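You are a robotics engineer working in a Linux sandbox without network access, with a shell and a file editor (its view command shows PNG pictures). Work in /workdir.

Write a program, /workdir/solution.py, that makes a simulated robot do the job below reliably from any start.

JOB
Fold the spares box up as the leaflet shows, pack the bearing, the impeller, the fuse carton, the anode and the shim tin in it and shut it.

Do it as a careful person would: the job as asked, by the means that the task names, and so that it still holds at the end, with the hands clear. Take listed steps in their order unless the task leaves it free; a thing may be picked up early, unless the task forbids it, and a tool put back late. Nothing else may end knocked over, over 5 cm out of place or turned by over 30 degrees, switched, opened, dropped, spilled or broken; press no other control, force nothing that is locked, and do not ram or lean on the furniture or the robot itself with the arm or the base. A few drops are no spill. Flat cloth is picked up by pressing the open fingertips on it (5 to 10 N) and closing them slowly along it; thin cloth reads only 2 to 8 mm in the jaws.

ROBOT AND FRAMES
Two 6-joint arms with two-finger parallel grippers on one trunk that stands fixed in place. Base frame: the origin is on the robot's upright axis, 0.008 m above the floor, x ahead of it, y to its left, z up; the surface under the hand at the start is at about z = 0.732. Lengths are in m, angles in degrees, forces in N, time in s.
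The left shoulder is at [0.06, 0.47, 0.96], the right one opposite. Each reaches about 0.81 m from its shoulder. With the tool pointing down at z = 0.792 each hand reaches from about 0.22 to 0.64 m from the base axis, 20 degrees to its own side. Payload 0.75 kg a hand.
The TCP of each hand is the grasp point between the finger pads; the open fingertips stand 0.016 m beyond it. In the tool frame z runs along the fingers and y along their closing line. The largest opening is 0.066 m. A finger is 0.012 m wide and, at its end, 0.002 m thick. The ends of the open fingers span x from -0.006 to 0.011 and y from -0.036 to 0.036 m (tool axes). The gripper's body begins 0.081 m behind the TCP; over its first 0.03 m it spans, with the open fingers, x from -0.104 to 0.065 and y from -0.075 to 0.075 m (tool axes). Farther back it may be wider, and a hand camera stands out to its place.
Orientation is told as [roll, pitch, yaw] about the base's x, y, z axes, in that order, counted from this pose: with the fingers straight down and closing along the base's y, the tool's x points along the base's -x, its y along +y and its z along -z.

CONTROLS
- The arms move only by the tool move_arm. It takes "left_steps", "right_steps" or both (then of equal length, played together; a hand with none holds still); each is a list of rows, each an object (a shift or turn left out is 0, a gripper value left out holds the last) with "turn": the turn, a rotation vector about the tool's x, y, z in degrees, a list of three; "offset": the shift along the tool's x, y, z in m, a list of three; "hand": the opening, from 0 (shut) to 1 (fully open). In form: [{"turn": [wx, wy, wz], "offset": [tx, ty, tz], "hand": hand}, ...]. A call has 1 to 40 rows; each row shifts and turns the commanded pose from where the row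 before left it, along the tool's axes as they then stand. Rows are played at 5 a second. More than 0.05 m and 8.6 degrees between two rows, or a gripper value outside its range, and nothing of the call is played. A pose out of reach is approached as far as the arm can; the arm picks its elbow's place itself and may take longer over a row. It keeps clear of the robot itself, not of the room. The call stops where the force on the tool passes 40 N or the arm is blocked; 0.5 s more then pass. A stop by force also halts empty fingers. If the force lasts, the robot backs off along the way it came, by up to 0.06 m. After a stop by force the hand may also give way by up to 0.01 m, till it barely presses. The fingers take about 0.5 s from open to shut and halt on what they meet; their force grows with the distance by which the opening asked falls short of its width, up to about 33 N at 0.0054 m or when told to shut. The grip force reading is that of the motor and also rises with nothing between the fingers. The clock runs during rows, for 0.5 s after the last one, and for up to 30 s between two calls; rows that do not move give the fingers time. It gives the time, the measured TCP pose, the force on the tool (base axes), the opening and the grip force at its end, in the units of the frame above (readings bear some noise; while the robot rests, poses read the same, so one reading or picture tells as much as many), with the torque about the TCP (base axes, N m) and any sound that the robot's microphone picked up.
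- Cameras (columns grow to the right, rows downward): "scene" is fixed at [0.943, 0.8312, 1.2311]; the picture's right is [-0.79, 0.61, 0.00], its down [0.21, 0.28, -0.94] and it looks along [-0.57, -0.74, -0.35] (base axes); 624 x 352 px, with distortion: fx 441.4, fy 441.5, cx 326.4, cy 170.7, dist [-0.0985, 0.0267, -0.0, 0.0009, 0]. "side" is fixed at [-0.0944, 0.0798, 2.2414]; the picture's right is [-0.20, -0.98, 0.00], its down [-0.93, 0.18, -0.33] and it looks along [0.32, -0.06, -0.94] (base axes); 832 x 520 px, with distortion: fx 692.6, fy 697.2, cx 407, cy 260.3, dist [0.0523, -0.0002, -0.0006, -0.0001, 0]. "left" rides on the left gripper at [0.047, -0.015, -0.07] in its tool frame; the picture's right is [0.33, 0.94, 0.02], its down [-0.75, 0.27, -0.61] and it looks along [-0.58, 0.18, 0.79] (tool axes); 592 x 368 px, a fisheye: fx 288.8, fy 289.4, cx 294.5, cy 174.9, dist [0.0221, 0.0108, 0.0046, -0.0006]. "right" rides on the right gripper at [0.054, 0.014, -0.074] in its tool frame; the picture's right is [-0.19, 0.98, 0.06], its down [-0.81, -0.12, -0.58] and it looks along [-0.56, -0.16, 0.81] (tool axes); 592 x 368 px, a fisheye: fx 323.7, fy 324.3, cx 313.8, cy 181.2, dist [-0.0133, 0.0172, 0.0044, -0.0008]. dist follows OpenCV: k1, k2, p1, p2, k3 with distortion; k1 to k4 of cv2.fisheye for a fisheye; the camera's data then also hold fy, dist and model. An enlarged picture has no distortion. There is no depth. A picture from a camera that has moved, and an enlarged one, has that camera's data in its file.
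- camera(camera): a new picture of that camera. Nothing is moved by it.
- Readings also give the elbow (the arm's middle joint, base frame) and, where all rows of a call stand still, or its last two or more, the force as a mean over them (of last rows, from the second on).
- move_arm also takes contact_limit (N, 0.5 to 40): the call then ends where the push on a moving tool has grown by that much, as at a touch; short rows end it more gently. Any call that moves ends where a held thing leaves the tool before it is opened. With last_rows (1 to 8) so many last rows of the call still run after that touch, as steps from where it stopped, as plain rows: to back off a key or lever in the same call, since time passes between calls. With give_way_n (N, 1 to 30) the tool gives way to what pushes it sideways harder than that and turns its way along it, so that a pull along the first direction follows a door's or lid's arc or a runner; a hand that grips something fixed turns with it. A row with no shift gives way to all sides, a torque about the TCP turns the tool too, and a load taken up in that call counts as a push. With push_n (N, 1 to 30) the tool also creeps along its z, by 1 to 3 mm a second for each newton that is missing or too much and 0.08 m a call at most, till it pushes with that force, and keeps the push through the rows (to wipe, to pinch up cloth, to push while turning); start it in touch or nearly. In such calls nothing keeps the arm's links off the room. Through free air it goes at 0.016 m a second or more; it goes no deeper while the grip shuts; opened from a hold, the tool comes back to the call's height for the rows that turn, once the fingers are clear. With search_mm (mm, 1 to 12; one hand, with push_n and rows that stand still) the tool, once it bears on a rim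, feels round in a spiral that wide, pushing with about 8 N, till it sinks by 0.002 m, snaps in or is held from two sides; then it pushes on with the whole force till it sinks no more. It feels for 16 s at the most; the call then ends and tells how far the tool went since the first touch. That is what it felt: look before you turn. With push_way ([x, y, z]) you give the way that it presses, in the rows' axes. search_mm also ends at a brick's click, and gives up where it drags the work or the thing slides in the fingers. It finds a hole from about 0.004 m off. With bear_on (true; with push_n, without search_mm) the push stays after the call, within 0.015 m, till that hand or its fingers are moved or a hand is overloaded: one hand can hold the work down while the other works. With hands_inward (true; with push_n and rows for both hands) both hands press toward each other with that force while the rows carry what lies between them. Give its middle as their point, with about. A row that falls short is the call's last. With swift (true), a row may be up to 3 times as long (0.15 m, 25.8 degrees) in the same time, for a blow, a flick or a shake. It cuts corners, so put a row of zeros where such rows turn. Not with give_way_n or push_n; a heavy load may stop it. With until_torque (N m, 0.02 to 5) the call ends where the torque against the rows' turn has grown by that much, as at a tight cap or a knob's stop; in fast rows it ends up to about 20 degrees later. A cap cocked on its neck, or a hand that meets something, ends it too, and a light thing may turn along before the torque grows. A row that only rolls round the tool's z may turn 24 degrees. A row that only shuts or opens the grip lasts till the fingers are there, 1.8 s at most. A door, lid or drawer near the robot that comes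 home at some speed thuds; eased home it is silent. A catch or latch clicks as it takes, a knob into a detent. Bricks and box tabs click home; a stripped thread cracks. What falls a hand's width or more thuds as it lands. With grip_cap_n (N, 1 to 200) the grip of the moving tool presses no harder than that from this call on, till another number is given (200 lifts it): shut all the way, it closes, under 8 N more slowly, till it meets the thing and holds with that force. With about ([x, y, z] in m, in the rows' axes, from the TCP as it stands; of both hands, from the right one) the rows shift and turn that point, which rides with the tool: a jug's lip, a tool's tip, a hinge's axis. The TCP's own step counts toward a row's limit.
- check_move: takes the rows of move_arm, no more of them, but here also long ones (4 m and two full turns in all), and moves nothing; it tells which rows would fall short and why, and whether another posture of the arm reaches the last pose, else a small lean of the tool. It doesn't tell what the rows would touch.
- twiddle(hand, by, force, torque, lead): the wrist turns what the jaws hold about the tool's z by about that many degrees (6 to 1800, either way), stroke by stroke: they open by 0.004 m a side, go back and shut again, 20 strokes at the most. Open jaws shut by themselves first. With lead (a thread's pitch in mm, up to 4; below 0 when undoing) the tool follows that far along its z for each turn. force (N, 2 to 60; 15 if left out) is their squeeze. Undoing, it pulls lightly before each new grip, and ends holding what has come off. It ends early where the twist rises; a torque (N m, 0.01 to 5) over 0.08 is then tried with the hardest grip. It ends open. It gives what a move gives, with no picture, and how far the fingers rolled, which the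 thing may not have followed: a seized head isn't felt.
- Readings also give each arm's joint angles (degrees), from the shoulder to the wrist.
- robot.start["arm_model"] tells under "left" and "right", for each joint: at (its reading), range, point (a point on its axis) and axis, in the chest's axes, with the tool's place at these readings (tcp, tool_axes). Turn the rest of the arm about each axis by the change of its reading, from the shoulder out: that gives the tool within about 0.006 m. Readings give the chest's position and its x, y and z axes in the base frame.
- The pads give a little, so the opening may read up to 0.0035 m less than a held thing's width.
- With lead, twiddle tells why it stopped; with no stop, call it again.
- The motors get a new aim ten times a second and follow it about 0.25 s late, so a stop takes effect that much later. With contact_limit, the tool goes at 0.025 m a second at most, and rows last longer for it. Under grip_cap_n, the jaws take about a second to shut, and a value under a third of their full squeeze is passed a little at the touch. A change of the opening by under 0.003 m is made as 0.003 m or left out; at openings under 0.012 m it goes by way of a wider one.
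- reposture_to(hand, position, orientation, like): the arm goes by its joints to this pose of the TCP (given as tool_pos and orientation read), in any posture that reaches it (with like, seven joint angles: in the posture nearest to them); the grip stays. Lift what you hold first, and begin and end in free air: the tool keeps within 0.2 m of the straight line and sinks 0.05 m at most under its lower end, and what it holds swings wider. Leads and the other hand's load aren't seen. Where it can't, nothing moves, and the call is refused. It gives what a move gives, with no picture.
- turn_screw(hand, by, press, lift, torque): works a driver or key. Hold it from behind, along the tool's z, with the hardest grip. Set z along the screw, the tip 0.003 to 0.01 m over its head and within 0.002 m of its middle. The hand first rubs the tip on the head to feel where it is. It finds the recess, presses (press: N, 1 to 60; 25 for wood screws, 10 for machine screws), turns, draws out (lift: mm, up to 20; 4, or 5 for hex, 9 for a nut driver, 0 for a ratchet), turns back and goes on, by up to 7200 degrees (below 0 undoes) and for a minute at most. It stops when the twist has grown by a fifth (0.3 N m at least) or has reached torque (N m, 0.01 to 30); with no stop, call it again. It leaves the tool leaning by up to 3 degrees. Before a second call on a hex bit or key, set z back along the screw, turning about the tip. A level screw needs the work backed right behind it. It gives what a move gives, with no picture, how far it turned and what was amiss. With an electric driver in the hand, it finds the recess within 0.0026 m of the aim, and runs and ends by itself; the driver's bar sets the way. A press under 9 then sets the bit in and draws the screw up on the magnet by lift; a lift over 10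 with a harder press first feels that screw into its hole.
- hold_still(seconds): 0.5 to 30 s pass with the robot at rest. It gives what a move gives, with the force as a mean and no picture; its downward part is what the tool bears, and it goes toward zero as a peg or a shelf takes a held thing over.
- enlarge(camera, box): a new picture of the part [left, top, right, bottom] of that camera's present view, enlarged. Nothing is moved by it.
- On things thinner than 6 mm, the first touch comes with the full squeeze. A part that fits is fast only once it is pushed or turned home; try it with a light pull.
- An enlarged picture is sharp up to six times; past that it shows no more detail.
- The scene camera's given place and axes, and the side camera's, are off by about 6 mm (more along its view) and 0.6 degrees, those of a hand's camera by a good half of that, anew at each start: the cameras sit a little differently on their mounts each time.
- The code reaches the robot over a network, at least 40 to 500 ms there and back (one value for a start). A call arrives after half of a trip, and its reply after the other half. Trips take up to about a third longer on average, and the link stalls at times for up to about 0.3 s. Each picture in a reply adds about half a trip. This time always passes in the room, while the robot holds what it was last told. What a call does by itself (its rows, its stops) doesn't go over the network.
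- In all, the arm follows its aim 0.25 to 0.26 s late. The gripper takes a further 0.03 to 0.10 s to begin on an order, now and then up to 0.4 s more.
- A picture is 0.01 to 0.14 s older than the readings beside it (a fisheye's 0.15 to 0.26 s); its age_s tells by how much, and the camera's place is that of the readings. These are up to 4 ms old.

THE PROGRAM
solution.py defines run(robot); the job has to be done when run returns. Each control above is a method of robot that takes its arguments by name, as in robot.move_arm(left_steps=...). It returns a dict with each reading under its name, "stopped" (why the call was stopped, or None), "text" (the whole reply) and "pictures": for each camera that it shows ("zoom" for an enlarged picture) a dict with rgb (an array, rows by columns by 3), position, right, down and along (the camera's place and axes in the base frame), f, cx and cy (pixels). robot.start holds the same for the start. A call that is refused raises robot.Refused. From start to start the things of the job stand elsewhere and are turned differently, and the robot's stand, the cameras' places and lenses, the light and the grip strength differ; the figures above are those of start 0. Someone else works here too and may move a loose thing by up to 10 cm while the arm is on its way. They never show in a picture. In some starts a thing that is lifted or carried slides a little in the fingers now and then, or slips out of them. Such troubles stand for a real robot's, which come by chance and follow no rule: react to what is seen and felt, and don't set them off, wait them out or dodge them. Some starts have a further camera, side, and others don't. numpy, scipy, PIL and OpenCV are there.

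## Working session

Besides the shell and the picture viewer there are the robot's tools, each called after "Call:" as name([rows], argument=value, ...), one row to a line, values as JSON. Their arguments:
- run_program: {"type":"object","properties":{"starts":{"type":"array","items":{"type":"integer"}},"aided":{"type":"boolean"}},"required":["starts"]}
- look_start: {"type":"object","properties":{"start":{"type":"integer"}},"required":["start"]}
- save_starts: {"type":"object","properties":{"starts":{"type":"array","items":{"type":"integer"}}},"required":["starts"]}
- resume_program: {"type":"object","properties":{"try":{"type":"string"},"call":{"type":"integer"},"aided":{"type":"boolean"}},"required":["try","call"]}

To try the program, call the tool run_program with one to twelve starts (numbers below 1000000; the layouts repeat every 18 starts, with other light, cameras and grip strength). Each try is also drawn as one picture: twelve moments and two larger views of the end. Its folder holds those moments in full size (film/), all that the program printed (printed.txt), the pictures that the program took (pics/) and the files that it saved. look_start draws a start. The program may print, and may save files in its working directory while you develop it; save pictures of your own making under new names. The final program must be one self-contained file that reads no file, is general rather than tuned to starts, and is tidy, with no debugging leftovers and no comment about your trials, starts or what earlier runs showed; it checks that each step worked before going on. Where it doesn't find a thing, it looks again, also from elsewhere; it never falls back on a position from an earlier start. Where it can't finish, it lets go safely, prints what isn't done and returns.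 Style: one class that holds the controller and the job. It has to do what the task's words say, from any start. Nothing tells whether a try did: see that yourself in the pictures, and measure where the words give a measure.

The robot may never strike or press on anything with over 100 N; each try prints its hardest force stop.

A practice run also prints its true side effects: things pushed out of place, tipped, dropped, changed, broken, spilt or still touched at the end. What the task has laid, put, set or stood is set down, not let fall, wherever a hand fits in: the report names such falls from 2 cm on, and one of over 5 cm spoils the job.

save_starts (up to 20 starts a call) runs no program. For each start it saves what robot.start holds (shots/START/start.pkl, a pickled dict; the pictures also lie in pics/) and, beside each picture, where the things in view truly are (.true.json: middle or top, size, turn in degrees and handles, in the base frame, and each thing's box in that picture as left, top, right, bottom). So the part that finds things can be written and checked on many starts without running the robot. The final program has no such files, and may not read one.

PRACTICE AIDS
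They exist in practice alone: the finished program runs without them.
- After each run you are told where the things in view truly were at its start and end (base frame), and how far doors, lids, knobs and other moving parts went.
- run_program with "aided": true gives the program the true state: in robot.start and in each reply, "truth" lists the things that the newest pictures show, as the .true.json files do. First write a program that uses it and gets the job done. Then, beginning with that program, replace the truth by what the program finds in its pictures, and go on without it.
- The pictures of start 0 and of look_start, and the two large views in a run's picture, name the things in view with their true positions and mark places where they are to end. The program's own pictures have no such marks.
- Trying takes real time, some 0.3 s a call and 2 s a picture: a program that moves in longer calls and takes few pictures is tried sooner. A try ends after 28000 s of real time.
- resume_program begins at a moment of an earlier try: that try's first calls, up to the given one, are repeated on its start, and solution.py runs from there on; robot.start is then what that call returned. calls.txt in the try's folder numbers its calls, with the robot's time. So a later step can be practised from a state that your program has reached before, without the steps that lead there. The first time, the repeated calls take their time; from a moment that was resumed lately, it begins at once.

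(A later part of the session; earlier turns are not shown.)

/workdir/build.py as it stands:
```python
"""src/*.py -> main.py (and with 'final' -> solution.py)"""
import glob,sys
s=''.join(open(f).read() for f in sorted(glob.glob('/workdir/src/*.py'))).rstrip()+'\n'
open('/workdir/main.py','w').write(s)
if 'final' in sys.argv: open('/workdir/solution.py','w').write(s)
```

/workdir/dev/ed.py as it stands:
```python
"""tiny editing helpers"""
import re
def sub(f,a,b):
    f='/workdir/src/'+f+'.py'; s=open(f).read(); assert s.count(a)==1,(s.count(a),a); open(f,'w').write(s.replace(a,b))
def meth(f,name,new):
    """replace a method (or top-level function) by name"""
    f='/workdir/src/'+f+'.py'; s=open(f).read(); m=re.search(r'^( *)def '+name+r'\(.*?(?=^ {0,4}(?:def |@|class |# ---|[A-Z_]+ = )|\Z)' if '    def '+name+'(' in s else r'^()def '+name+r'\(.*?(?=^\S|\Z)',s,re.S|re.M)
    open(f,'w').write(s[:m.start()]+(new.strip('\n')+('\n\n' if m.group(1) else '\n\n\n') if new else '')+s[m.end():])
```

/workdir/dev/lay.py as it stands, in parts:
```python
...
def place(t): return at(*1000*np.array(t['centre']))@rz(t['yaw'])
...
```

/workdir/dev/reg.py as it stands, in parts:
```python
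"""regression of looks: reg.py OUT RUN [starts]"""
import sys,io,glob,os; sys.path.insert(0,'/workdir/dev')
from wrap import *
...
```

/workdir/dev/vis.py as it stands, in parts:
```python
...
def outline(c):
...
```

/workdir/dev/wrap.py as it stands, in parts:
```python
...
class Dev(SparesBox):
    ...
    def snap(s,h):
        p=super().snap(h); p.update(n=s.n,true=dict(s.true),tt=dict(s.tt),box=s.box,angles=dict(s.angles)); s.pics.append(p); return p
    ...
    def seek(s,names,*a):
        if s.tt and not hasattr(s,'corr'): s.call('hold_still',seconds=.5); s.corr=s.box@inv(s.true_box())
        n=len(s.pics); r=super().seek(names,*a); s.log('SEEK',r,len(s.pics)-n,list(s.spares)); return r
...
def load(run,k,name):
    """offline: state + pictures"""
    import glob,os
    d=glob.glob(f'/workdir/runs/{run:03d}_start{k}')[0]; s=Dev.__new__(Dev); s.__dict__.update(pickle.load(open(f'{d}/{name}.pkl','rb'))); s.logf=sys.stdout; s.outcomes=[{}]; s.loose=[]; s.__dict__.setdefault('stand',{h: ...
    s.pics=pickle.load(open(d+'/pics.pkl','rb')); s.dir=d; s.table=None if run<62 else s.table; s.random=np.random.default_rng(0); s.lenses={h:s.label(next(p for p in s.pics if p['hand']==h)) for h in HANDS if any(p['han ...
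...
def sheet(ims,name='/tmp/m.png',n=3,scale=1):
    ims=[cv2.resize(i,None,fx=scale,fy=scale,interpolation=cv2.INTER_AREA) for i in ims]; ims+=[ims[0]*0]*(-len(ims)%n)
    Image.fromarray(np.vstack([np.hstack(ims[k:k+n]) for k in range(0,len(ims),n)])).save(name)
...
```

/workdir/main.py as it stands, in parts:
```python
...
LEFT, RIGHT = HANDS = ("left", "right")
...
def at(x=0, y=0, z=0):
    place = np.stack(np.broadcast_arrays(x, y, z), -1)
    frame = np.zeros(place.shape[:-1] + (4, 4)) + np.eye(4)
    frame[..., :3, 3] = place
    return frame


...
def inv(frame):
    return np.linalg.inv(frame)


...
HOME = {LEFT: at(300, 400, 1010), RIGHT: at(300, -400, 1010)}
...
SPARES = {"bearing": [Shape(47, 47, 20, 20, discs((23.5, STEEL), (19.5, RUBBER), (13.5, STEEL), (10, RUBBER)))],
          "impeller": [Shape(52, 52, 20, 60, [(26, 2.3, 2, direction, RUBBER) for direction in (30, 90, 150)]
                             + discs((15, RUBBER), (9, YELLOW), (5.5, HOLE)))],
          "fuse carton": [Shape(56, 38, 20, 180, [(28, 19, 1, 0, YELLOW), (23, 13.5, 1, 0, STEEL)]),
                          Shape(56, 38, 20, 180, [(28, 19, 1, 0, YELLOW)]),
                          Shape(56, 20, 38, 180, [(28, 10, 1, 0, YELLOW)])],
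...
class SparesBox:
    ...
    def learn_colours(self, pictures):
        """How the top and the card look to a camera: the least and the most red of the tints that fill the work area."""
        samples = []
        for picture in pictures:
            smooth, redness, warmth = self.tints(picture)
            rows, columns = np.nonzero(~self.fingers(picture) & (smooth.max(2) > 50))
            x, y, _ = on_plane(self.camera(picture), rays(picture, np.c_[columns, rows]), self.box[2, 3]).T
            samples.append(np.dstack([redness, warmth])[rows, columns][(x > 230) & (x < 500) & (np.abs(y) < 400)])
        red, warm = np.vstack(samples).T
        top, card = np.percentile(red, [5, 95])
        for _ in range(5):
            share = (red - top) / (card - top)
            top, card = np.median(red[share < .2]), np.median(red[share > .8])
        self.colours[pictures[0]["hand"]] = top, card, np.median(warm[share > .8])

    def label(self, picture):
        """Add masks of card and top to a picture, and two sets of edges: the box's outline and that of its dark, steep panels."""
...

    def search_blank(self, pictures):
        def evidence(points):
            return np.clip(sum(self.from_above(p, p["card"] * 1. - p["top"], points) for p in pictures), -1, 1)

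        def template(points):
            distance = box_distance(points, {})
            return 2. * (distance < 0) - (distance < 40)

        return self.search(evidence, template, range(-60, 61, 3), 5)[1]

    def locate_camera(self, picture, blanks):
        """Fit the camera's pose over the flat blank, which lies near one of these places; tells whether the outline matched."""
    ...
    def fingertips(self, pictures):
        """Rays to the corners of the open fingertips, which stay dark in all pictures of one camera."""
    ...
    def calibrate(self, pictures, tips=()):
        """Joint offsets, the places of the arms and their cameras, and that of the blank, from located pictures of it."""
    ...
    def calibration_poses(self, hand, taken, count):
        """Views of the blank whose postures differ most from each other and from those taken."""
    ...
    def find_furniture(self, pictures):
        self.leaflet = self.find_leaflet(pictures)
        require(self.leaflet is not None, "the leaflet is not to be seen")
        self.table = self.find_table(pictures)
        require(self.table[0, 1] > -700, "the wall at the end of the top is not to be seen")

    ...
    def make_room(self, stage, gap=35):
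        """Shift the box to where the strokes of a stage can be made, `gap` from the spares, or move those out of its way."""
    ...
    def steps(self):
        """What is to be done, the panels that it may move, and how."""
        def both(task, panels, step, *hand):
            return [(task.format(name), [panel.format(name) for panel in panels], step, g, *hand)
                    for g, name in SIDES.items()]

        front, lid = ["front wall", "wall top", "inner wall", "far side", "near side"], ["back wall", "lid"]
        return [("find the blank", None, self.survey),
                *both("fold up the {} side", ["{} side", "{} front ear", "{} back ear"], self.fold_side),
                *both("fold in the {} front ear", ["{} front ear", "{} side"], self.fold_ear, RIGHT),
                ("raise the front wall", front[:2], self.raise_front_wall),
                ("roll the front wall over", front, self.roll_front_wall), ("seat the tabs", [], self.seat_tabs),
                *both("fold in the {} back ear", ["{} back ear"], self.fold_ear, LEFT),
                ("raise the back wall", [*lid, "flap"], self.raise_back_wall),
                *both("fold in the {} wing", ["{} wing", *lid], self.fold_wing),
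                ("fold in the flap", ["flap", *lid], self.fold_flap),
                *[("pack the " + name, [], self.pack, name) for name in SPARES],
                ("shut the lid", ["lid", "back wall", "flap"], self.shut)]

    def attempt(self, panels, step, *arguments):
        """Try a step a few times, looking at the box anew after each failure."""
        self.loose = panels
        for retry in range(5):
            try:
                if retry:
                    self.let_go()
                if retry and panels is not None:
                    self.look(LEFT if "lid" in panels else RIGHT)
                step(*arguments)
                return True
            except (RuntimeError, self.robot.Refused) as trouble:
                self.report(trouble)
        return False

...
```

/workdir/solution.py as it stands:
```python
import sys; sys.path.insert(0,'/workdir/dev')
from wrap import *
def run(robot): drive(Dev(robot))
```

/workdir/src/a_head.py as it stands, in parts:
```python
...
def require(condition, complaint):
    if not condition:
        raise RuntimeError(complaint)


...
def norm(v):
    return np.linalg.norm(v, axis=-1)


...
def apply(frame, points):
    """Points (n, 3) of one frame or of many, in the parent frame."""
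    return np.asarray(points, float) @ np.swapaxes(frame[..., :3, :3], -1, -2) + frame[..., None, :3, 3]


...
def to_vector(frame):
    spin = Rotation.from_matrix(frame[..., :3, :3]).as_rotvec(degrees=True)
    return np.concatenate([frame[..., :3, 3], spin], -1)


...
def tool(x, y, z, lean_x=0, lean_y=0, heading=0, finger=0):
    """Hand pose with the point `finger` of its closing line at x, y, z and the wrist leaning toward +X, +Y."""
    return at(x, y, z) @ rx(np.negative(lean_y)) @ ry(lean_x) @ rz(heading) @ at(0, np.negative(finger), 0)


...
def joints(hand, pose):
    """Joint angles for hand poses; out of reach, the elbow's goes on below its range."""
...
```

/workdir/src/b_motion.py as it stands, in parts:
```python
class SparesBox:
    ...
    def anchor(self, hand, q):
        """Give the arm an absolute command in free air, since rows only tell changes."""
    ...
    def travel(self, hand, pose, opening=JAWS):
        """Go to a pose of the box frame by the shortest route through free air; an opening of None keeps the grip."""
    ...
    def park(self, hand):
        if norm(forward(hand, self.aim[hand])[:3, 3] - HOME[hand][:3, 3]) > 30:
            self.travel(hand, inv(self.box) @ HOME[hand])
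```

```bash
cd /workdir && ls shots | tr '\n' ' '; ls shots/54 shots/54/pics; python3 -c "
import json;print(str(json.load(open('shots/54/pics/000_scene.true.json')))[:500])"
```

```text
0 1 10 11 12 13 14 15 16 17 2 3 33 4 5 51 54 56 57 58 59 6 60 61 62 63 64 65 66 67 68 69 7 70 71 72 73 74 8 9 shots/54:
pics
start.pkl

shots/54/pics:
000_left.json
000_left.png
000_left.true.json
000_right.json
000_right.png
000_right.true.json
000_scene.json
000_scene.png
000_scene.true.json
000_side.json
000_side.png
000_side.true.json
{'time_s': 0.0, 'things': [{'name': 'spares box', 'centre': [0.359, -0.493, 0.74], 'size': [0.193, 0.163, 0.003], 'yaw': 0.0, 'tilt': 0, 'foot_top_z': [0.739, 0.742], 'box': [230, 161, 319, 196]}, {'name': 'bearing', 'centre': [0.683, -0.162, 0.749], 'size': [0.047, 0.047, 0.021], 'yaw': 98.0, 'tilt': 0, 'foot_top_z': [0.739, 0.759], 'box': [168, 260, 197, 286]}, {'name': 'spares box inside', 'top': [0.359, -0.491, 0.742], 'size': [0.166, 0.126], 'yaw': 0.0}, {'name': 'impeller', 'centre': [0.6,
```

```bash
cd /workdir && cat > dev/stands.py <<'E'
import json,glob,numpy as np,sys,re
D={}
for d in glob.glob('/workdir/shots/*'):
    k=int(d.split('/')[-1]); T={t['name']:t for f in glob.glob(d+'/pics/*.true.json') for t in json.load(open(f))['things']}
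    if 'spares box' in T: D[k]=(*np.round(1000*np.array(T['spares box']['centre'][:2])).astype(int),int(T['spares box']['yaw']))
for m in range(18):
    ks=sorted(k for k in D if k%18==m); groups={}
    for k in ks:
        g=next((g for g in groups if np.abs(np.subtract(g,D[k])).max()<6),D[k]); groups.setdefault(g,[]).append(k)
    print(m,'; '.join(f"{tuple(int(x) for x in g)} {v if len(v)<4 else 'x%d'%len(v)}" for g,v in groups.items()))
E
python3 dev/stands.py
```

```text
0 (324, -240, 0) [0, 72]; (359, -493, 0) [54]
1 (324, -109, 26) [1, 73]
2 (394, -63, 30) [2]; (464, -74, 30) [56, 74]
3 (415, 9, 35) [3]; (300, -286, -10) [57]
4 (326, -85, 2) [4, 58]
5 (363, -234, 7) [5, 59]
6 (365, -108, 14) [6, 60]
7 (342, -163, 1) [7, 61]
8 (253, -146, -4) [8, 62]
9 (381, -103, 21) [9, 63]
10 (302, -155, 4) [10, 64]
11 (341, -138, 10) [11, 65]
12 (375, -67, 35) [12, 66]
13 (337, -239, -4) [13, 67]
14 (351, -215, 31) [14, 68]
15 (429, -98, 5) x4
16 (354, -115, 5) [16, 70]
17 (376, -5, 34) [17, 71]
```

View /workdir/shots/54/pics/000_side.png

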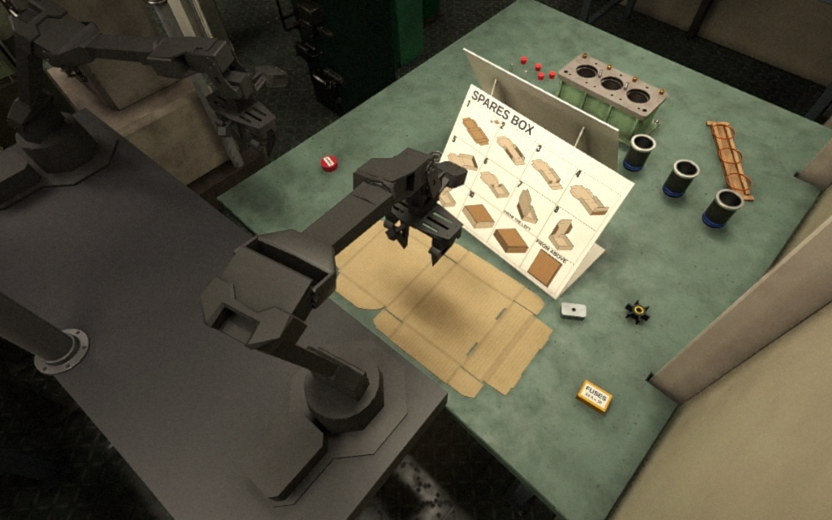

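Call:
save_starts(starts=[75,76,77,78,79,80,81,82,83,84,85,86,87,88,89,90,91,92,93,94])

```text
shots/75: start.pkl, pics/000_scene.true.json, pics/000_right.true.json, pics/000_left.true.json, pics/000_side.true.json
shots/76: start.pkl, pics/000_scene.true.json, pics/000_right.true.json, pics/000_left.true.json, pics/000_side.true.json
shots/77: start.pkl, pics/000_scene.true.json, pics/000_right.true.json, pics/000_left.true.json, pics/000_side.true.json
shots/78: start.pkl, pics/000_scene.true.json, pics/000_right.true.json, pics/000_left.true.json, pics/000_side.true.json
shots/79: start.pkl, pics/000_scene.true.json, pics/000_right.true.json, pics/000_left.true.json, pics/000_side.true.json
shots/80: start.pkl, pics/000_scene.true.json, pics/000_right.true.json, pics/000_left.true.json, pics/000_side.true.json
shots/81: start.pkl, pics/000_scene.true.json, pics/000_right.true.json, pics/000_left.true.json, pics/000_side.true.json
shots/82: start.pkl, pics/000_scene.true.json, pics/000_right.true.json, pics/000_left.true.json, pics/000_side.true.json
shots/83: start.pkl, pics/000_scene.true.json, pics/000_right.true.json, pics/000_left.true.json, pics/000_side.true.json
shots/84: start.pkl, pics/000_scene.true.json, pics/000_right.true.json, pics/000_left.true.json, pics/000_side.true.json
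shots/85: start.pkl, pics/000_scene.true.json, pics/000_right.true.json, pics/000_left.true.json, pics/000_side.true.json
shots/86: start.pkl, pics/000_scene.true.json, pics/000_right.true.json, pics/000_left.true.json, pics/000_side.true.json
shots/87: start.pkl, pics/000_scene.true.json, pics/000_right.true.json, pics/000_left.true.json, pics/000_side.true.json
shots/88: start.pkl, pics/000_scene.true.json, pics/000_right.true.json, pics/000_left.true.json, pics/000_side.true.json
shots/89: start.pkl, pics/000_scene.true.json, pics/000_right.true.json, pics/000_left.true.json, pics/000_side.true.json
shots/90: start.pkl, pics/000_scene.true.json, pics/000_right.true.json, pics/000_left.true.json, pics/000_side.true.json
shots/91: start.pkl, pics/000_scene.true.json, pics/000_right.true.json, pics/000_left.true.json, pics/000_side.true.json
shots/92: start.pkl, pics/000_scene.true.json, pics/000_right.true.json, pics/000_left.true.json, pics/000_side.true.json
shots/93: start.pkl, pics/000_scene.true.json, pics/000_right.true.json, pics/000_left.true.json, pics/000_side.true.json
shots/94: start.pkl, pics/000_scene.true.json, pics/000_right.true.json, pics/000_left.true.json, pics/000_side.true.json
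```

Call:
save_starts(starts=[112,113,114,115,116,117,118,119,120,121,122,123,124,125,126,127,128,129,130,131])

```text
shots/112: start.pkl, pics/000_scene.true.json, pics/000_right.true.json, pics/000_left.true.json, pics/000_side.true.json
shots/113: start.pkl, pics/000_scene.true.json, pics/000_right.true.json, pics/000_left.true.json, pics/000_side.true.json
shots/114: start.pkl, pics/000_scene.true.json, pics/000_right.true.json, pics/000_left.true.json, pics/000_side.true.json
shots/115: start.pkl, pics/000_scene.true.json, pics/000_right.true.json, pics/000_left.true.json, pics/000_side.true.json
shots/116: start.pkl, pics/000_scene.true.json, pics/000_right.true.json, pics/000_left.true.json, pics/000_side.true.json
shots/117: start.pkl, pics/000_scene.true.json, pics/000_right.true.json, pics/000_left.true.json, pics/000_side.true.json
shots/118: start.pkl, pics/000_scene.true.json, pics/000_right.true.json, pics/000_left.true.json, pics/000_side.true.json
shots/119: start.pkl, pics/000_scene.true.json, pics/000_right.true.json, pics/000_left.true.json, pics/000_side.true.json
shots/120: start.pkl, pics/000_scene.true.json, pics/000_right.true.json, pics/000_left.true.json, pics/000_side.true.json
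shots/121: start.pkl, pics/000_scene.true.json, pics/000_right.true.json, pics/000_left.true.json, pics/000_side.true.json
shots/122: start.pkl, pics/000_scene.true.json, pics/000_right.true.json, pics/000_left.true.json, pics/000_side.true.json
shots/123: start.pkl, pics/000_scene.true.json, pics/000_right.true.json, pics/000_left.true.json, pics/000_side.true.json
shots/124: start.pkl, pics/000_scene.true.json, pics/000_right.true.json, pics/000_left.true.json, pics/000_side.true.json
shots/125: start.pkl, pics/000_scene.true.json, pics/000_right.true.json, pics/000_left.true.json, pics/000_side.true.json
shots/126: start.pkl, pics/000_scene.true.json, pics/000_right.true.json, pics/000_left.true.json, pics/000_side.true.json
shots/127: start.pkl, pics/000_scene.true.json, pics/000_right.true.json, pics/000_left.true.json, pics/000_side.true.json
shots/128: start.pkl, pics/000_scene.true.json, pics/000_right.true.json, pics/000_left.true.json, pics/000_side.true.json
shots/129: start.pkl, pics/000_scene.true.json, pics/000_right.true.json, pics/000_left.true.json, pics/000_side.true.json
shots/130: start.pkl, pics/000_scene.true.json, pics/000_right.true.json, pics/000_left.true.json, pics/000_side.true.json
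shots/131: start.pkl, pics/000_scene.true.json, pics/000_right.true.json, pics/000_left.true.json, pics/000_side.true.json
```

Call:
save_starts(starts=[132,133,134,135,136,137,138,139,140,141,142,143,144,145,146,147,148,149,150,151])

```text
shots/132: start.pkl, pics/000_scene.true.json, pics/000_right.true.json, pics/000_left.true.json, pics/000_side.true.json
shots/133: start.pkl, pics/000_scene.true.json, pics/000_right.true.json, pics/000_left.true.json, pics/000_side.true.json
shots/134: start.pkl, pics/000_scene.true.json, pics/000_right.true.json, pics/000_left.true.json, pics/000_side.true.json
shots/135: start.pkl, pics/000_scene.true.json, pics/000_right.true.json, pics/000_left.true.json, pics/000_side.true.json
shots/136: start.pkl, pics/000_scene.true.json, pics/000_right.true.json, pics/000_left.true.json, pics/000_side.true.json
shots/137: start.pkl, pics/000_scene.true.json, pics/000_right.true.json, pics/000_left.true.json, pics/000_side.true.json
shots/138: start.pkl, pics/000_scene.true.json, pics/000_right.true.json, pics/000_left.true.json, pics/000_side.true.json
shots/139: start.pkl, pics/000_scene.true.json, pics/000_right.true.json, pics/000_left.true.json, pics/000_side.true.json
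shots/140: start.pkl, pics/000_scene.true.json, pics/000_right.true.json, pics/000_left.true.json, pics/000_side.true.json
shots/141: start.pkl, pics/000_scene.true.json, pics/000_right.true.json, pics/000_left.true.json, pics/000_side.true.json
shots/142: start.pkl, pics/000_scene.true.json, pics/000_right.true.json, pics/000_left.true.json, pics/000_side.true.json
shots/143: start.pkl, pics/000_scene.true.json, pics/000_right.true.json, pics/000_left.true.json, pics/000_side.true.json
shots/144: start.pkl, pics/000_scene.true.json, pics/000_right.true.json, pics/000_left.true.json, pics/000_side.true.json
shots/145: start.pkl, pics/000_scene.true.json, pics/000_right.true.json, pics/000_left.true.json, pics/000_side.true.json
shots/146: start.pkl, pics/000_scene.true.json, pics/000_right.true.json, pics/000_left.true.json, pics/000_side.true.json
shots/147: start.pkl, pics/000_scene.true.json, pics/000_right.true.json, pics/000_left.true.json, pics/000_side.true.json
shots/148: start.pkl, pics/000_scene.true.json, pics/000_right.true.json, pics/000_left.true.json, pics/000_side.true.json
shots/149: start.pkl, pics/000_scene.true.json, pics/000_right.true.json, pics/000_left.true.json, pics/000_side.true.json
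shots/150: start.pkl, pics/000_scene.true.json, pics/000_right.true.json, pics/000_left.true.json, pics/000_side.true.json
shots/151: start.pkl, pics/000_scene.true.json, pics/000_right.true.json, pics/000_left.true.json, pics/000_side.true.json
```

Call:
save_starts(starts=[152,153,154,155,156,157,158,159,160,161,162,163,164,165,166,167,168,169,170,171])

```text
shots/152: start.pkl, pics/000_scene.true.json, pics/000_right.true.json, pics/000_left.true.json, pics/000_side.true.json
shots/153: start.pkl, pics/000_scene.true.json, pics/000_right.true.json, pics/000_left.true.json, pics/000_side.true.json
shots/154: start.pkl, pics/000_scene.true.json, pics/000_right.true.json, pics/000_left.true.json, pics/000_side.true.json
shots/155: start.pkl, pics/000_scene.true.json, pics/000_right.true.json, pics/000_left.true.json, pics/000_side.true.json
shots/156: start.pkl, pics/000_scene.true.json, pics/000_right.true.json, pics/000_left.true.json, pics/000_side.true.json
shots/157: start.pkl, pics/000_scene.true.json, pics/000_right.true.json, pics/000_left.true.json, pics/000_side.true.json
shots/158: start.pkl, pics/000_scene.true.json, pics/000_right.true.json, pics/000_left.true.json, pics/000_side.true.json
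shots/159: start.pkl, pics/000_scene.true.json, pics/000_right.true.json, pics/000_left.true.json, pics/000_side.true.json
shots/160: start.pkl, pics/000_scene.true.json, pics/000_right.true.json, pics/000_left.true.json, pics/000_side.true.json
shots/161: start.pkl, pics/000_scene.true.json, pics/000_right.true.json, pics/000_left.true.json, pics/000_side.true.json
shots/162: start.pkl, pics/000_scene.true.json, pics/000_right.true.json, pics/000_left.true.json, pics/000_side.true.json
shots/163: start.pkl, pics/000_scene.true.json, pics/000_right.true.json, pics/000_left.true.json, pics/000_side.true.json
shots/164: start.pkl, pics/000_scene.true.json, pics/000_right.true.json, pics/000_left.true.json, pics/000_side.true.json
shots/165: start.pkl, pics/000_scene.true.json, pics/000_right.true.json, pics/000_left.true.json, pics/000_side.true.json
shots/166: start.pkl, pics/000_scene.true.json, pics/000_right.true.json, pics/000_left.true.json, pics/000_side.true.json
shots/167: start.pkl, pics/000_scene.true.json, pics/000_right.true.json, pics/000_left.true.json, pics/000_side.true.json
shots/168: start.pkl, pics/000_scene.true.json, pics/000_right.true.json, pics/000_left.true.json, pics/000_side.true.json
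shots/169: start.pkl, pics/000_scene.true.json, pics/000_right.true.json, pics/000_left.true.json, pics/000_side.true.json
shots/170: start.pkl, pics/000_scene.true.json, pics/000_right.true.json, pics/000_left.true.json, pics/000_side.true.json
shots/171: start.pkl, pics/000_scene.true.json, pics/000_right.true.json, pics/000_left.true.json, pics/000_side.true.json
```

Call:
save_starts(starts=[172,173,174,175,176,177,178,179,180,181,182,183,184,185,186,187,188,189,198,216])

```text
shots/172: start.pkl, pics/000_scene.true.json, pics/000_right.true.json, pics/000_left.true.json, pics/000_side.true.json
shots/173: start.pkl, pics/000_scene.true.json, pics/000_right.true.json, pics/000_left.true.json, pics/000_side.true.json
shots/174: start.pkl, pics/000_scene.true.json, pics/000_right.true.json, pics/000_left.true.json, pics/000_side.true.json
shots/175: start.pkl, pics/000_scene.true.json, pics/000_right.true.json, pics/000_left.true.json, pics/000_side.true.json
shots/176: start.pkl, pics/000_scene.true.json, pics/000_right.true.json, pics/000_left.true.json, pics/000_side.true.json
shots/177: start.pkl, pics/000_scene.true.json, pics/000_right.true.json, pics/000_left.true.json, pics/000_side.true.json
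shots/178: start.pkl, pics/000_scene.true.json, pics/000_right.true.json, pics/000_left.true.json, pics/000_side.true.json
shots/179: start.pkl, pics/000_scene.true.json, pics/000_right.true.json, pics/000_left.true.json, pics/000_side.true.json
shots/180: start.pkl, pics/000_scene.true.json, pics/000_right.true.json, pics/000_left.true.json, pics/000_side.true.json
shots/181: start.pkl, pics/000_scene.true.json, pics/000_right.true.json, pics/000_left.true.json, pics/000_side.true.json
shots/182: start.pkl, pics/000_scene.true.json, pics/000_right.true.json, pics/000_left.true.json, pics/000_side.true.json
shots/183: start.pkl, pics/000_scene.true.json, pics/000_right.true.json, pics/000_left.true.json, pics/000_side.true.json
shots/184: start.pkl, pics/000_scene.true.json, pics/000_right.true.json, pics/000_left.true.json, pics/000_side.true.json
shots/185: start.pkl, pics/000_scene.true.json, pics/000_right.true.json, pics/000_left.true.json, pics/000_side.true.json
shots/186: start.pkl, pics/000_scene.true.json, pics/000_right.true.json, pics/000_left.true.json, pics/000_side.true.json
shots/187: start.pkl, pics/000_scene.true.json, pics/000_right.true.json, pics/000_left.true.json, pics/000_side.true.json
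shots/188: start.pkl, pics/000_scene.true.json, pics/000_right.true.json, pics/000_left.true.json, pics/000_side.true.json
shots/189: start.pkl, pics/000_scene.true.json, pics/000_right.true.json, pics/000_left.true.json, pics/000_side.true.json
shots/198: start.pkl, pics/000_scene.true.json, pics/000_right.true.json, pics/000_left.true.json, pics/000_side.true.json
shots/216: start.pkl, pics/000_scene.true.json, pics/000_right.true.json, pics/000_left.true.json, pics/000_side.true.json
```

```bash
cd /workdir && python3 dev/stands.py
```

```text
0 (324, -240, 0) x6; (359, -493, 0) [54, 126, 180]; (312, -440, 0) [144]
1 (324, -109, 26) x5; (423, -94, 26) [145, 163]
2 (394, -63, 30) x4; (464, -74, 30) x4
3 (415, 9, 35) x4; (300, -286, -10) x4
4 (326, -85, 2) x9
5 (363, -234, 7) x8
6 (365, -108, 14) x7; (323, -165, 14) [114]
7 (342, -163, 1) x8
8 (253, -146, -4) x8
9 (381, -103, 21) x8
10 (302, -155, 4) x7
11 (341, -138, 10) x7
12 (375, -67, 35) x7
13 (337, -239, -4) [13, 67]; (288, -188, -4) [85, 121, 157]; (388, -189, -4) [139, 175]
14 (351, -215, 31) x7
15 (429, -98, 5) x9
16 (354, -115, 5) x7
17 (376, -5, 34) x7
```

```bash
cd /workdir && sed -n 1,153p src/e_job.py; sed -n 106,191p src/c_see.py
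```

```text
    # ------------------------------------------------------------ placing the box

    def gaps(self, boxes, points=None):
        """Distance of points, or else of the loose spares' middles, from the footprint of the box at these places."""
        if points is None:
            points = np.reshape([place[:3, 3] for place in self.spares.values()], (-1, 3))
        outline = np.vstack(prisms(np.eye(4), self.angles))[:, :2]
        return beyond(apply(inv(boxes), points)[..., :2], outline.min(0) + 15, outline.max(0) - 15) - 15

    def passing_gaps(self, boxes, points=None):
        """The least such distance while the box is on its way to these places."""
        move = inv(self.box) @ boxes
        stages = [self.box @ at(share * move[..., 0, 3], share * move[..., 1, 3]) @ rz(share * yaw(move))
                  for share in (.25, .5, .75, 1)]
        return self.gaps(self.off_leaflet(np.array(stages)), points).min(0)

    def overlaps(self, boxes):
        """How deeply the box would run into each spare on its way to these places."""
        return np.maximum(np.minimum(self.gaps(self.box), 20) - self.passing_gaps(boxes), 0)

    def off_leaflet(self, boxes):
        """These places of the box, drawn back by as much as it would touch the leaflet."""
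        x, y, z = np.moveaxis(apply(inv(self.leaflet) @ boxes, stretches(np.eye(4), self.angles)[::5, 0]), -1, 0)
        into = (x + 7 - z * sin(LEAFLET_LEAN) / cos(LEAFLET_LEAN)) * (np.abs(y) < LEAFLET_SIZE[0] / 2 + 12)
        return self.leaflet @ at(-into.max(-1).clip(0)) @ inv(self.leaflet) @ boxes

    def route(self, move):
        """Stages of a move of the box that pass the leaflet."""
        stages = np.array([from_vector(share * to_vector(move)) for share in np.linspace(.1, 1, 10)])
        return inv(self.box) @ self.off_leaflet(self.box @ stages)

    def stroke_costs(self, boxes, stage):
        """How badly the strokes of a stage lack room with the box at each place."""
        merits = np.array([np.max([self.merits(hand, paths[:, ::1 + paths.shape[1] // 19], boxes, opening).max(-1)
                                   for hand, paths in choices.items()], 0) for opening, choices in STAGES[stage]])
        return (np.maximum(10 - merits, 0) ** 2 + 6 * np.maximum(-merits, 0) ** 2).sum(0)

    def place_costs(self, boxes, stage, gap):
        """How badly the strokes and the box itself lack room with the box at each place."""
        points = apply(boxes, stretches(np.eye(4), self.angles)[::7, 0])
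        margin = np.minimum(beyond(points, PLATE[0] + (0, 0, 765), PLATE[1]), points[..., 0] - 105)
        corners = apply(inv(self.leaflet) @ boxes, PIECES[0][1])
        return (self.stroke_costs(boxes, stage) + .2 * norm(to_vector(inv(self.box) @ boxes))
                + 3 * np.maximum(8 - margin.min(-1), 0) ** 2
                + (.2 * np.maximum(gap - self.gaps(boxes), 0) ** 2 + 2 * self.overlaps(boxes) ** 2).sum(-1)
                + np.maximum(self.table[0, 0] + 15 - corners[..., 0].min(-1), 0) ** 2)

    def best_place(self, stage, gap):
        """The best place for the box at this stage, with an eye on the next ones, and its cost; None if it may stay."""
        boxes, totals = self.box[None], np.array([np.inf])
        here = self.place_costs(self.box, stage, gap)
        for spread in (1.2, .8, .6, .4, .25, .15, .1) if here > 110 else ():
            x, y, angle = self.random.normal(0, spread * np.array([[35], [70], [14 * (self.angles["far side"] > 50)]]), (3, 80))
            more = self.off_leaflet(at(x, y) @ self.random.choice(boxes[totals.argsort()[:5]], 80) @ rz(angle))
            ahead = sum(25 * np.log1p(self.stroke_costs(more, later) / 100)
                        for later in list(STAGES)[list(STAGES).index(stage) + 1:][:3])
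            boxes, totals = np.r_[boxes, more], np.r_[totals, self.place_costs(more, stage, gap) + ahead]
        there = self.place_costs(boxes[totals.argmin()], stage, gap)
        return (boxes[totals.argmin()], there) if there < .8 * here - 80 else (None, here)

    def set_aside(self, name, box):
        """Move a spare to where the box does not meet it on its way to that place."""
        spots = self.leaflet @ at(*np.mgrid[-320:220:20, -460:560:20].reshape(2, -1), -1.5)
        places = spots[:, :3, 3]
        others = [norm(places - place[:3, 3]) - 15 for other, place in self.spares.items() if other != name]
        room = np.min([self.gaps(self.box, places), self.passing_gaps(box, places), self.scene_distance(places), *others], 0)
        reach = norm((places - SHOULDER[LEFT if (inv(self.box) @ self.spares[name])[1, 3] > 0 else RIGHT])[:, :2])
        merits = (np.interp(room, [-200, 60, 150], [-200, 60, 90]) - np.interp(reach, [200, 290, 470, 620, 680], [99, 0, 0, 25, 99])
                  - 999 * (~self.on_top(places, 55) | (places[:, 0] < 250)))
        self.transfer(name, inv(self.box) @ spots[np.argsort(-merits)[:3]])

    def make_room(self, stage, gap=35):
        """Shift the box to where the strokes of a stage can be made, `gap` from the spares, or move those out of its way."""
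        moved = []
        for _ in range(4):
            box, cost = self.best_place(stage, gap)
            if cost > 500 and stage != "lid" and not moved:
                spares, self.spares = self.spares, {}
                goal, goal_cost = self.best_place(stage, gap)
                self.spares, goal = spares, self.box if goal is None else goal
                if goal_cost < cost - 350:
                    self.let_go()
                    moved = list(compress(spares, (self.gaps(goal) < 55) | (self.overlaps(goal) > 0)))
                    for name in moved:
                        self.set_aside(name, goal)
                    continue
            if box is None:
                return
            (self.carry if self.angles["far side"] > 50 else self.drag)(inv(self.box) @ box)

    def drag(self, move):
        """Slide the flat blank under two fingertips, set ahead of its middle so that it does not turn."""
        self.let_go()
        way = unit(move[:3, 3])
        paths = at(*45 * way) @ holding((0,), (55,), (0, -15, 15, -30, 30), (-90, 90))
        hand, path = self.choose_hand(np.concatenate([paths, at(*9 * way) @ move @ paths[:, -1:]], 1))
        self.hold(hand, path[None, :-1], 10)
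        self.go(hand, at(*9 * way) @ self.route(move) @ self.aimed(hand), step=6)
        self.box = self.box @ move
        self.rise(hand, 75)
        self.look(hand)

    def carry(self, move):
        """Lift the box a little by its front wall, or by a side before that is made, and set it down elsewhere."""
        self.let_go()
        if self.angles["inner wall"] > 80:
            hand, on, lift = RIGHT, self.take_wall(move), at(z=12)
        else:
            paths = side_grip((20, -20, 35, -35), (45, 0), [g for g in SIDES if self.angles[SIDES[g] + " side"] > 50])
            hand, path = self.choose_hand(np.concatenate([paths, move @ paths[:, -1:]], 1))
            on, lift = path[2], at(z=7)
            self.travel(hand, path[0])
            self.go(hand, path[1:3])
            self.take_sheet(hand)
        self.park(OTHER[hand])
        self.go(hand, [lift @ on, *(lift @ self.route(move) @ on), move @ on], step=8)
        self.box = self.box @ move
        self.grip(hand, 50)
        self.rise(hand, 75)
        self.look(hand)

    def hold(self, hand, paths, force=22):
        """Pin the box down with both open fingertips, unless that hand is doing so."""
        if self.trim[hand] and hand not in self.adrift:
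            return
        self.rise(hand, 75)
        path = self.choose(hand, paths)
        self.travel(hand, path[0])
        self.go(hand, path[1:], step=20)
        landed = self.reached(hand)
        self.press(hand, force)
        self.box = self.box @ at(*.8 * (self.reached(hand) - landed)[:2, 3])

    def take_wall(self, move=np.eye(4)):
        """The right hand grips the finished front wall so that it can make that move with it."""
        above, on, _ = self.choose(RIGHT, np.concatenate([wall_grip(), move @ wall_grip()[:, 1:]], 1), 30)
        self.travel(RIGHT, above, 30)
        self.go(RIGHT, on, step=15)
        require(5 < self.grip(RIGHT, 0) < 14, "the front wall is not in the jaws")
        return on

    def take_sheet(self, hand=LEFT):
        require(.8 < self.grip(hand, 0) < 6, "the card is not in the jaws")

    def feel_height(self, hand, path, expected):
        """Come down by the first three poses till the fingertips touch; gives the others, shifted by what was felt."""
        self.go(hand, path[1:3], step=15)
        self.press(hand, 7)
        self.set_press(hand, 0)
        return at(z=np.clip(self.reached(hand)[2, 3] - expected, -5, 5)) @ path[3:]

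    # ------------------------------------------------------------ folding

    def fingertips(self, pictures):
        """Rays to the corners of the open fingertips, which stay dark in all pictures of one camera."""
        first = pictures[0]
        light = np.percentile([picture["rgb"].max(2) for picture in pictures], 70, axis=0)
        corners = []
        for g, corner in zip(SIDES, TIP_CORNERS):
            tip, inner = project(first, apply(inv(first["seat"]), [corner, (12, 38 * g, 5)]))
            left, top = tip.round().astype(int) - 35
            patch = light[top:top + 70, left:left + 70]
            dark = np.argwhere(patch < np.mean(np.percentile(patch, [2, 70])))[:, ::-1] + [left, top]
            corners.append(dark[np.argsort(dark @ (inner - tip))[:14]].mean(0))
        return rays(first, corners)

    def calibrate(self, pictures, tips=()):
        """Joint offsets, the places of the arms and their cameras, and that of the blank, from located pictures of it."""
        spread = np.array([1, .5, .5, 3, 2, 2, 4, 4, 4, .45, .45, .45, 3, 3, 2, .4, .4, .1])
        height = self.box[2, 3]

        def misses(x):
            self.box = at(*x[:3]) @ rz(x[3])
            parts = [[(x[2] - height) / 10], x[4:]]
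            for hand, v in zip(HANDS, x[4:].reshape(2, -1) * spread):
                self.zero[hand], self.mount[hand] = v[:6], from_vector(v[6:12])
                self.stand[hand] = at(*SHOULDER[hand]) @ from_vector(v[12:]) @ inv(at(*SHOULDER[hand]))
            parts += [p["weight"] @ to_vector(inv(self.box @ p["over_blank"]) @ self.camera(p)) for p in pictures]
            for hand, sights in zip(HANDS, tips):
                corners = apply(inv(self.lenses[hand]["seat"] @ self.mount[hand]), TIP_CORNERS)
                parts.append((corners - sights * norm(corners)[:, None]).ravel() / .8)
            return np.concatenate(parts)

        fit = least_squares(misses, np.r_[self.box[:3, 3], yaw(self.box), np.zeros(36)], loss="soft_l1", f_scale=2,
                            x_scale=np.r_[5, 5, 5, np.ones(37)], max_nfev=30, ftol=1e-4)
        return np.median(np.abs(misses(fit.x)[37:]))

    def calibration_poses(self, hand, taken, count):
        """Views of the blank whose postures differ most from each other and from those taken."""
        random, n = self.random, 3000
        turned = tool(0, 0, 0, random.uniform(-35, 25, n), random.uniform(-15, 50, n) * (1 if hand == LEFT else -1),
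                      random.uniform(-180, 180, n))
        poses = at(random.uniform(-150, 150, n), random.uniform(-220, 280, n), random.uniform(50, 130, n)) @ turned
        corners = np.vstack(prisms(np.eye(4), {}))
        corners = corners[(np.abs(corners[:, 0]) > 125) | (corners[:, 1] < -184) | (corners[:, 1] > 300)]
        corners = corners[apply(self.box, corners)[:, 0] > PLATE[1, 0] + 20]
        in_view = sample(taken[0], taken[0]["clear"], apply(inv(poses @ taken[0]["seat"]), corners))
        both_sides = np.minimum(in_view @ (corners[:, 0] > 0), in_view @ (corners[:, 0] < 0))
        q = self.postures(hand, self.box @ poses)
        good = (self.room(hand, q, alone=False) > 30) & ((self.box @ poses @ taken[0]["seat"])[:, 0, 3] > 220)
        shown = in_view.sum(1) + 2 * np.minimum(both_sides, 8)
        good &= shown >= np.percentile(shown[good], 70)
        poses, q = poses[good], q[good] * [2.5, 2, 1.5, 1, 1, .6]
        known, picks = [p["q"] * [2.5, 2, 1.5, 1, 1, .6] for p in taken], []
        for _ in range(min(count, len(q))):
            picks.append(norm(q[:, None] - np.array(known)).min(1).argmax())
            known.append(q[picks[-1]])
        return poses[sorted(picks, key=lambda i: q[i, 5])]

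    def find_leaflet(self, pictures):
        """The leaflet's foot: the front edge of the strip of the top that paper hides from every view."""
        def evidence(points):
            papers = []
            for p in pictures:
                blue = self.tints(p)[0][..., 2]
                papers.append(p["clear"] & ~p["top"] & ~p["card"] & (blue > 1.2 * np.median(blue[p["top"]])))
            hidden = sum(self.from_above(p, paper, points) for p, paper in zip(pictures, papers))
            bare = sum(self.from_above(p, shrink(p["top"], 3), points) for p in pictures)
            return (hidden - 3 * bare) / (hidden + 3 * bare + .5)

        def template(points):
            depth, along = points[..., 0], np.abs(points[..., 1]) - LEAFLET_SIZE[0] / 2
            return np.where((depth > 0) & (along < 0), 1, -1) * (np.abs(depth) < 15) * (along < 40)

        score, foot = self.search(evidence, template, np.arange(-45, 60.), 3)
        return foot if score > .25 else None

    def find_table(self, pictures):
        """Least and greatest x and y, in the leaflet's frame, of the part of the top that has been seen."""
        grid = np.stack(np.broadcast_arrays(np.arange(-500, 200, 5), np.arange(-800, 800, 5)[:, None], 0), -1)
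        votes = sum(self.from_above(p, p["top"] * 2. - p["clear"], apply(self.leaflet, grid)) for p in pictures)
        return np.percentile(grid[grow(shrink(votes > 0, 9), 9)][:, :2], [.5, 99.5], axis=0)

    def find_furniture(self, pictures):
        self.leaflet = self.find_leaflet(pictures)
        require(self.leaflet is not None, "the leaflet is not to be seen")
        self.table = self.find_table(pictures)
        require(self.table[0, 1] > -700, "the wall at the end of the top is not to be seen")
```

```bash
cd /workdir && python3 - <<'E'
import sys; sys.path.insert(0,'dev')
from wrap import *
P=pickle.load(open('runs/076_start54/pics.pkl','rb'))
sheet([p['rgb'] for p in P[:8]],n=4,scale=.5)
for run,k in((72,36),(76,111),(76,104),(72,53)):
    s=load(run,k,'s0'); print(k,to_vector(s.leaflet)[[0,1,5]],s.table.ravel(),apply(s.leaflet,[(s.table[0,0],s.table[1,1],0)]))
E
sed -n 1,22p src/d_look.py; sed -n 73,88p src/d_look.py; grep -n -A9 "def choose_hand" src/b_motion.py; grep -n "^HOME\|^PLATE" src/*.py; sed -n 195,200p src/e_job.py
```

```text
36 [ 500. -185.   -7.] [-370. -510.  190.  610.] [[207.1 465.5 751.6]]
111 [ 449. -365.   -8.] [-350. -540.  195.  585.] [[183.8 263.  746.6]]
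104 [ 524. -197.    5.] [-355. -530.  185.  585.] [[119.4 354.8 746.5]]
53 [524.  85.  33.] [-340. -550.  195.  575.] [[-74.3 382.1 733.9]]
    def view(self, hand, points, direction, distance):
        """A picture of points of the box frame, from as near that direction as the arm easily gets."""
        count, direction = 2000, unit(np.array(direction, float))
        back = unit(direction + self.random.normal(0, np.linspace(.1, .45, count), (3, count)).T)
        target = np.mean(points, 0)
        stretch = .9 + self.random.exponential(.25, count)
        cameras = (at(*(target + distance * stretch[:, None] * back).T)
                   @ rz(atan2(back[:, 1], back[:, 0])) @ ry(180 + np.degrees(np.arccos(back[:, 2])))
                   @ rz(self.random.uniform(-180, 180, count)) @ rx(self.random.uniform(-16, -4, count)))
        poses = cameras @ inv(self.lenses[hand]["seat"])
        q = self.postures(hand, self.box @ poses)
        margin = np.minimum(self.room(hand, q, alone=False, off_box=True), poses[:, 2, 3] - 25)
        others, sizes = balls(OTHER[hand], self.aim[OTHER[hand]], JAWS)
        sightline = apply(self.box, np.linspace(target, cameras[:, :3, 3], 9, axis=1))
        hidden = np.minimum((norm(sightline[:, :, None] - others) - sizes).min(2), beyond(sightline, *PLATE)).min(1) < 15
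        shown = sample(self.lenses[hand], self.lenses[hand]["clear"], apply(inv(cameras), points)).mean(1)
        costs = (np.maximum(25 - margin, 0) ** 2 / 2 + 60 * norm(back - direction) + 80 * np.maximum(stretch - 1.15, 0)
                 + 40 * hidden - 90 * shown + .08 * norm(q - self.aim[hand]))
        if margin[costs.argmin()] > 0:
            self.travel(hand, poses[costs.argmin()])
        return self.label(self.snap(hand))

    def look(self, hand, expected=None):
        """Find the box anew, with the angles of the panels that may have changed; gives the pictures."""
        if expected is None:
            expected = {name: self.angles[name] for name in self.loose}
        box, before, pictures = self.box, self.angles, []
        points = stretches(np.eye(4), {**before, **expected})[:, 0]
        points = np.vstack([points[::40], *[points[STRETCH_PANEL == list(PANELS).index(name)][::2]
                                            for name in list(expected)[:1]]])
        self.outcomes = [{}, expected]
        for distance, directions in ((240, ((.45, 0), (-.6, .25), (-.1, .9))), (330, ((0, .1), (-.4, .6)))):
            pictures += [self.view(hand, points, (x, ENDS[hand] * y, 1), distance) for x, y in directions]
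            if self.estimate(pictures, expected) > .6:
                self.outcomes = [{}]
                return pictures
            self.box, self.angles = box, before
        raise RuntimeError("the box's outline does not match")
214:    def choose_hand(self, paths):
215-        hand = max(HANDS[::-1], key=lambda each: self.merits(each, paths, self.box).max())
216-        return hand, self.choose(hand, paths)
217-
218-    def travel(self, hand, pose, opening=JAWS):
219-        """Go to a pose of the box frame by the shortest route through free air; an opening of None keeps the grip."""
220-        self.set_press(hand, 0)
221-        start, end = self.box @ self.aimed(hand), self.box @ pose
222-        routes = []
223-        for lift in (0, 25, 55, 95, 145, 200):
src/a_head.py:123:PLATE = np.array([[-400, -700, 0], [170, 700, 833]])  # the robot's own mounting plate
src/a_head.py:125:HOME = {LEFT: at(300, 400, 1010), RIGHT: at(300, -400, 1010)}
    def fold_side(self, g):
        side = SIDES[g] + " side"
        if self.angles[side] > 68:
            return
        self.make_room(side)
        self.prise(side, 7)
```

View /tmp/m.png

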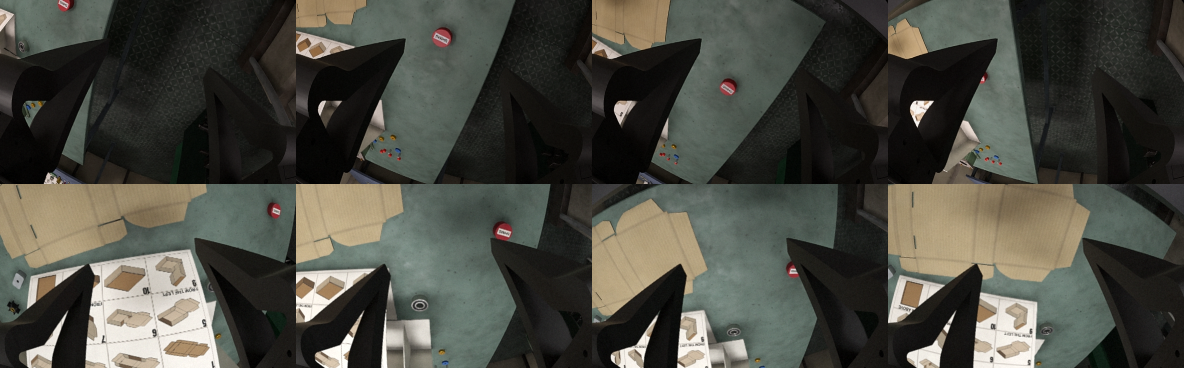

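```bash
cd /workdir && cat > /tmp/e.py <<'E'
import sys,re; sys.path.insert(0,'/workdir/dev')
from ed import *
sub('c_see','''            samples.append(np.dstack([redness, warmth])[rows, columns][(x > 230) & (x < 500) & (np.abs(y) < 400)])
        red, warm = np.vstack(samples).T
''','''            inside = (x > 230) & (x < 500) & (np.abs(y - self.box[1, 3]) < 400)
            samples.append(np.dstack([redness, warmth])[rows, columns][inside])
        red, warm = np.vstack(samples).T
        require(len(red) > 1000, "the top is not to be seen")
''')
sub('c_see','''    def search_blank(self, pictures):
''','''    def search_blank(self, pictures):
        """How well the blank shows in these pictures, and its rough place."""
''')
sub('c_see','range(-60, 61, 3), 5)[1]','range(-60, 61, 3), 5)')
sub('c_see','''        poses = at(random.uniform(-150, 150, n), random.uniform(-220, 280, n), random.uniform(50, 130, n)) @ turned
''','''        ends = min(-220, -self.box[1, 3]), max(280, -self.box[1, 3])
        poses = at(random.uniform(-150, 150, n), random.uniform(*ends, n), random.uniform(50, 130, n)) @ turned
''')
sub('c_see','''        shown = in_view.sum(1)''','''        require(good.any(), f"the {hand} hand cannot look at the blank")
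        shown = in_view.sum(1)''')
meth('c_see','survey','''
    def scout(self):
        """Look over the work area and find the blank roughly; gives the pictures, and those located over the blank."""
        self.box, self.leaflet, self.table, self.spares = at(z=732), None, None, {}
        for hand in HANDS:
            self.anchor(hand, joints(hand, HOME[hand]))
        pictures, finds = [], []
        views = np.array([(420, 330, 0), (400, 110, -10), (260, 80, 0), (280, 330, -25)], float)
        if self.lenses:  # a further attempt looks from elsewhere
            views += self.random.uniform((-30, -110, -25), (0, -40, 10), (4, 3))
        for hand, g in ((LEFT, 1), (RIGHT, -1)):
            own = []
            for x, y, heading in views:
                self.travel(hand, inv(self.box) @ tool(x, g * y, 1000, 0, g * 8, g * heading))
                own.append(self.snap(hand))
            self.learn_colours(own)
            finds.append(self.search_blank([self.label(picture) for picture in own]))
            pictures += own
            self.lenses[hand] = own[0]
        self.box = max(finds, key=lambda find: find[0])[1]
        blanks = [place @ at(0, [-45, 45, 0]) for _, place in finds if norm((place - self.box)[:3, 3]) < 100]
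        return pictures, [picture for picture in pictures if self.locate_camera(picture, blanks)]

    def survey(self):
        """Find the blank, the leaflet and the spares, and calibrate both arms on the blank's outline."""
        pictures, located = self.scout()
        require(located, "the blank is not to be seen")
        seeing = {picture["hand"] for picture in located}
        self.calibrate(located)
        self.find_furniture([picture for picture in pictures if picture["hand"] in seeing])
        for hand in sorted(HANDS, key=lambda each: each not in seeing):
            own = []
            for pose in self.calibration_poses(hand, [p for p in pictures if p["hand"] == hand], 9):
                self.travel(hand, pose)
                own.append(self.snap(hand))
            if hand not in seeing:
                self.learn_colours(own)
            pictures += own
            located += [picture for picture in own if self.locate_camera(self.label(picture), self.box)]
            self.park(hand)
            self.calibrate(located)
        located = [picture for picture in pictures if self.locate_camera(self.label(picture), self.box)]
        counts = [sum(picture["hand"] == hand for picture in located) for hand in HANDS]
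        tips = [self.fingertips([picture for picture in pictures if picture["hand"] == hand]) for hand in HANDS]
        require(min(counts) > 3 and self.calibrate(located, tips) < 1.5, "the blank's outline does not match")
        self.find_furniture(pictures)
        self.seek(SPARES, self.box, pictures[:8])
''')
sub('e_job','''    def drag(self, move):''','''    def fetch_blank(self):
        """Find the blank; one that lies far to a side is drawn within easy reach of both arms and surveyed again."""
        self.survey()
        if abs(self.box[1, 3] + 60) > 260:
            self.make_room("far side")
            self.survey()

    def drag(self, move):''')
sub('e_job','None, self.survey)','None, self.fetch_blank)')
sub('e_job','self.loose = panels','self.loose = panels or []')
E
python3 /tmp/e.py && python3 build.py && python3 - <<'E'
import re,glob,collections,numpy as np
S=collections.defaultdict(list)
for f in glob.glob('/workdir/runs/076_*/log.txt'):
    L=open(f).read().split('\n')
    for i,l in enumerate(L):
        m=re.match(r'DET (.*)/0 z(\d+) ([\d.]+) \[ *(\S+) +(\S+) *\]',l)
        if m and int(m[2])<150 and 'approach' in L[i-1] and 'travel' not in L[i-1]: S[m[1]].append(f"{m[3]}({m[4][:-1]},{m[5][:-1]})")
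for k,v in S.items(): print(k,*v)
E
grep -n "FAIL" -B2 runs/076_start111/log.txt | cut -c1-170 | sed -n 5,30p
```

```text
bearing 0.67(-0,2) 0.72(2,5) 0.75(0,-0) 0.67(-0,-2) 0.76(-1,1) 0.72(-0,-1) 0.76(-1,-1)
shim tin 0.47(-1,-1) 0.45(2,2) 0.52(1,0) 0.56(-3,2) 0.60(-3,-1) 0.52(-1,-1)
impeller 0.72(0,0) 0.68(0,-0) 0.77(0,-3) 0.72(-1,-1) 0.77(0,0)
fuse carton 0.76(-1,1) 0.78(-1,-0) 0.76(-1,0) 0.64(-3,0) 0.70(1,-2)
anode 0.69(1,1) 0.75(-0,1) 0.65(3,0) 0.69(-0,1) 0.88(0,-1) 0.86(2,-0)
112-147 LOOK q0.93 1s [1 0 0] fs78/78 ffe-3/-5 fbe-5/-5
113-MARK s1 147 t=398 real=418
114:FAIL 2 there is no room for the right hand
--
118-154 r view/travel [-81 -83 143] w66 N0 P-2  @0,0,-2,0
119-155 LOOK q0.95 1s [0 1 0] ns1/0 nfe2/0 nbe-1/0
120:FAIL 2 there is no room for the right hand
--
124-162 r view/travel [ -86 -104  130] w66 N0 P8  @1,-0,-2,0
125-163 LOOK q0.94 1s [0 1 0] ns0/0 nfe2/0 nbe-0/0
126:FAIL 2 there is no room for the right hand
--
240-286 r fold_ear/travel [ -92 -119   75] w54 N0 P0  @2,-1,-2,-0
241-287 r fold_ear [-93 -40  23] w8 N14 P1 nfe172 ns90 @2,-2,-2,-0 stopped in row 15 (left hand): the force on the tool passed its limit at 40 N (the readings are from af
242:FAIL 4 stopped in row 15 (left hand): the force on the tool passed its limit at 40 N (the readings are from after the stop); the commanded pose is now the measured on
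```

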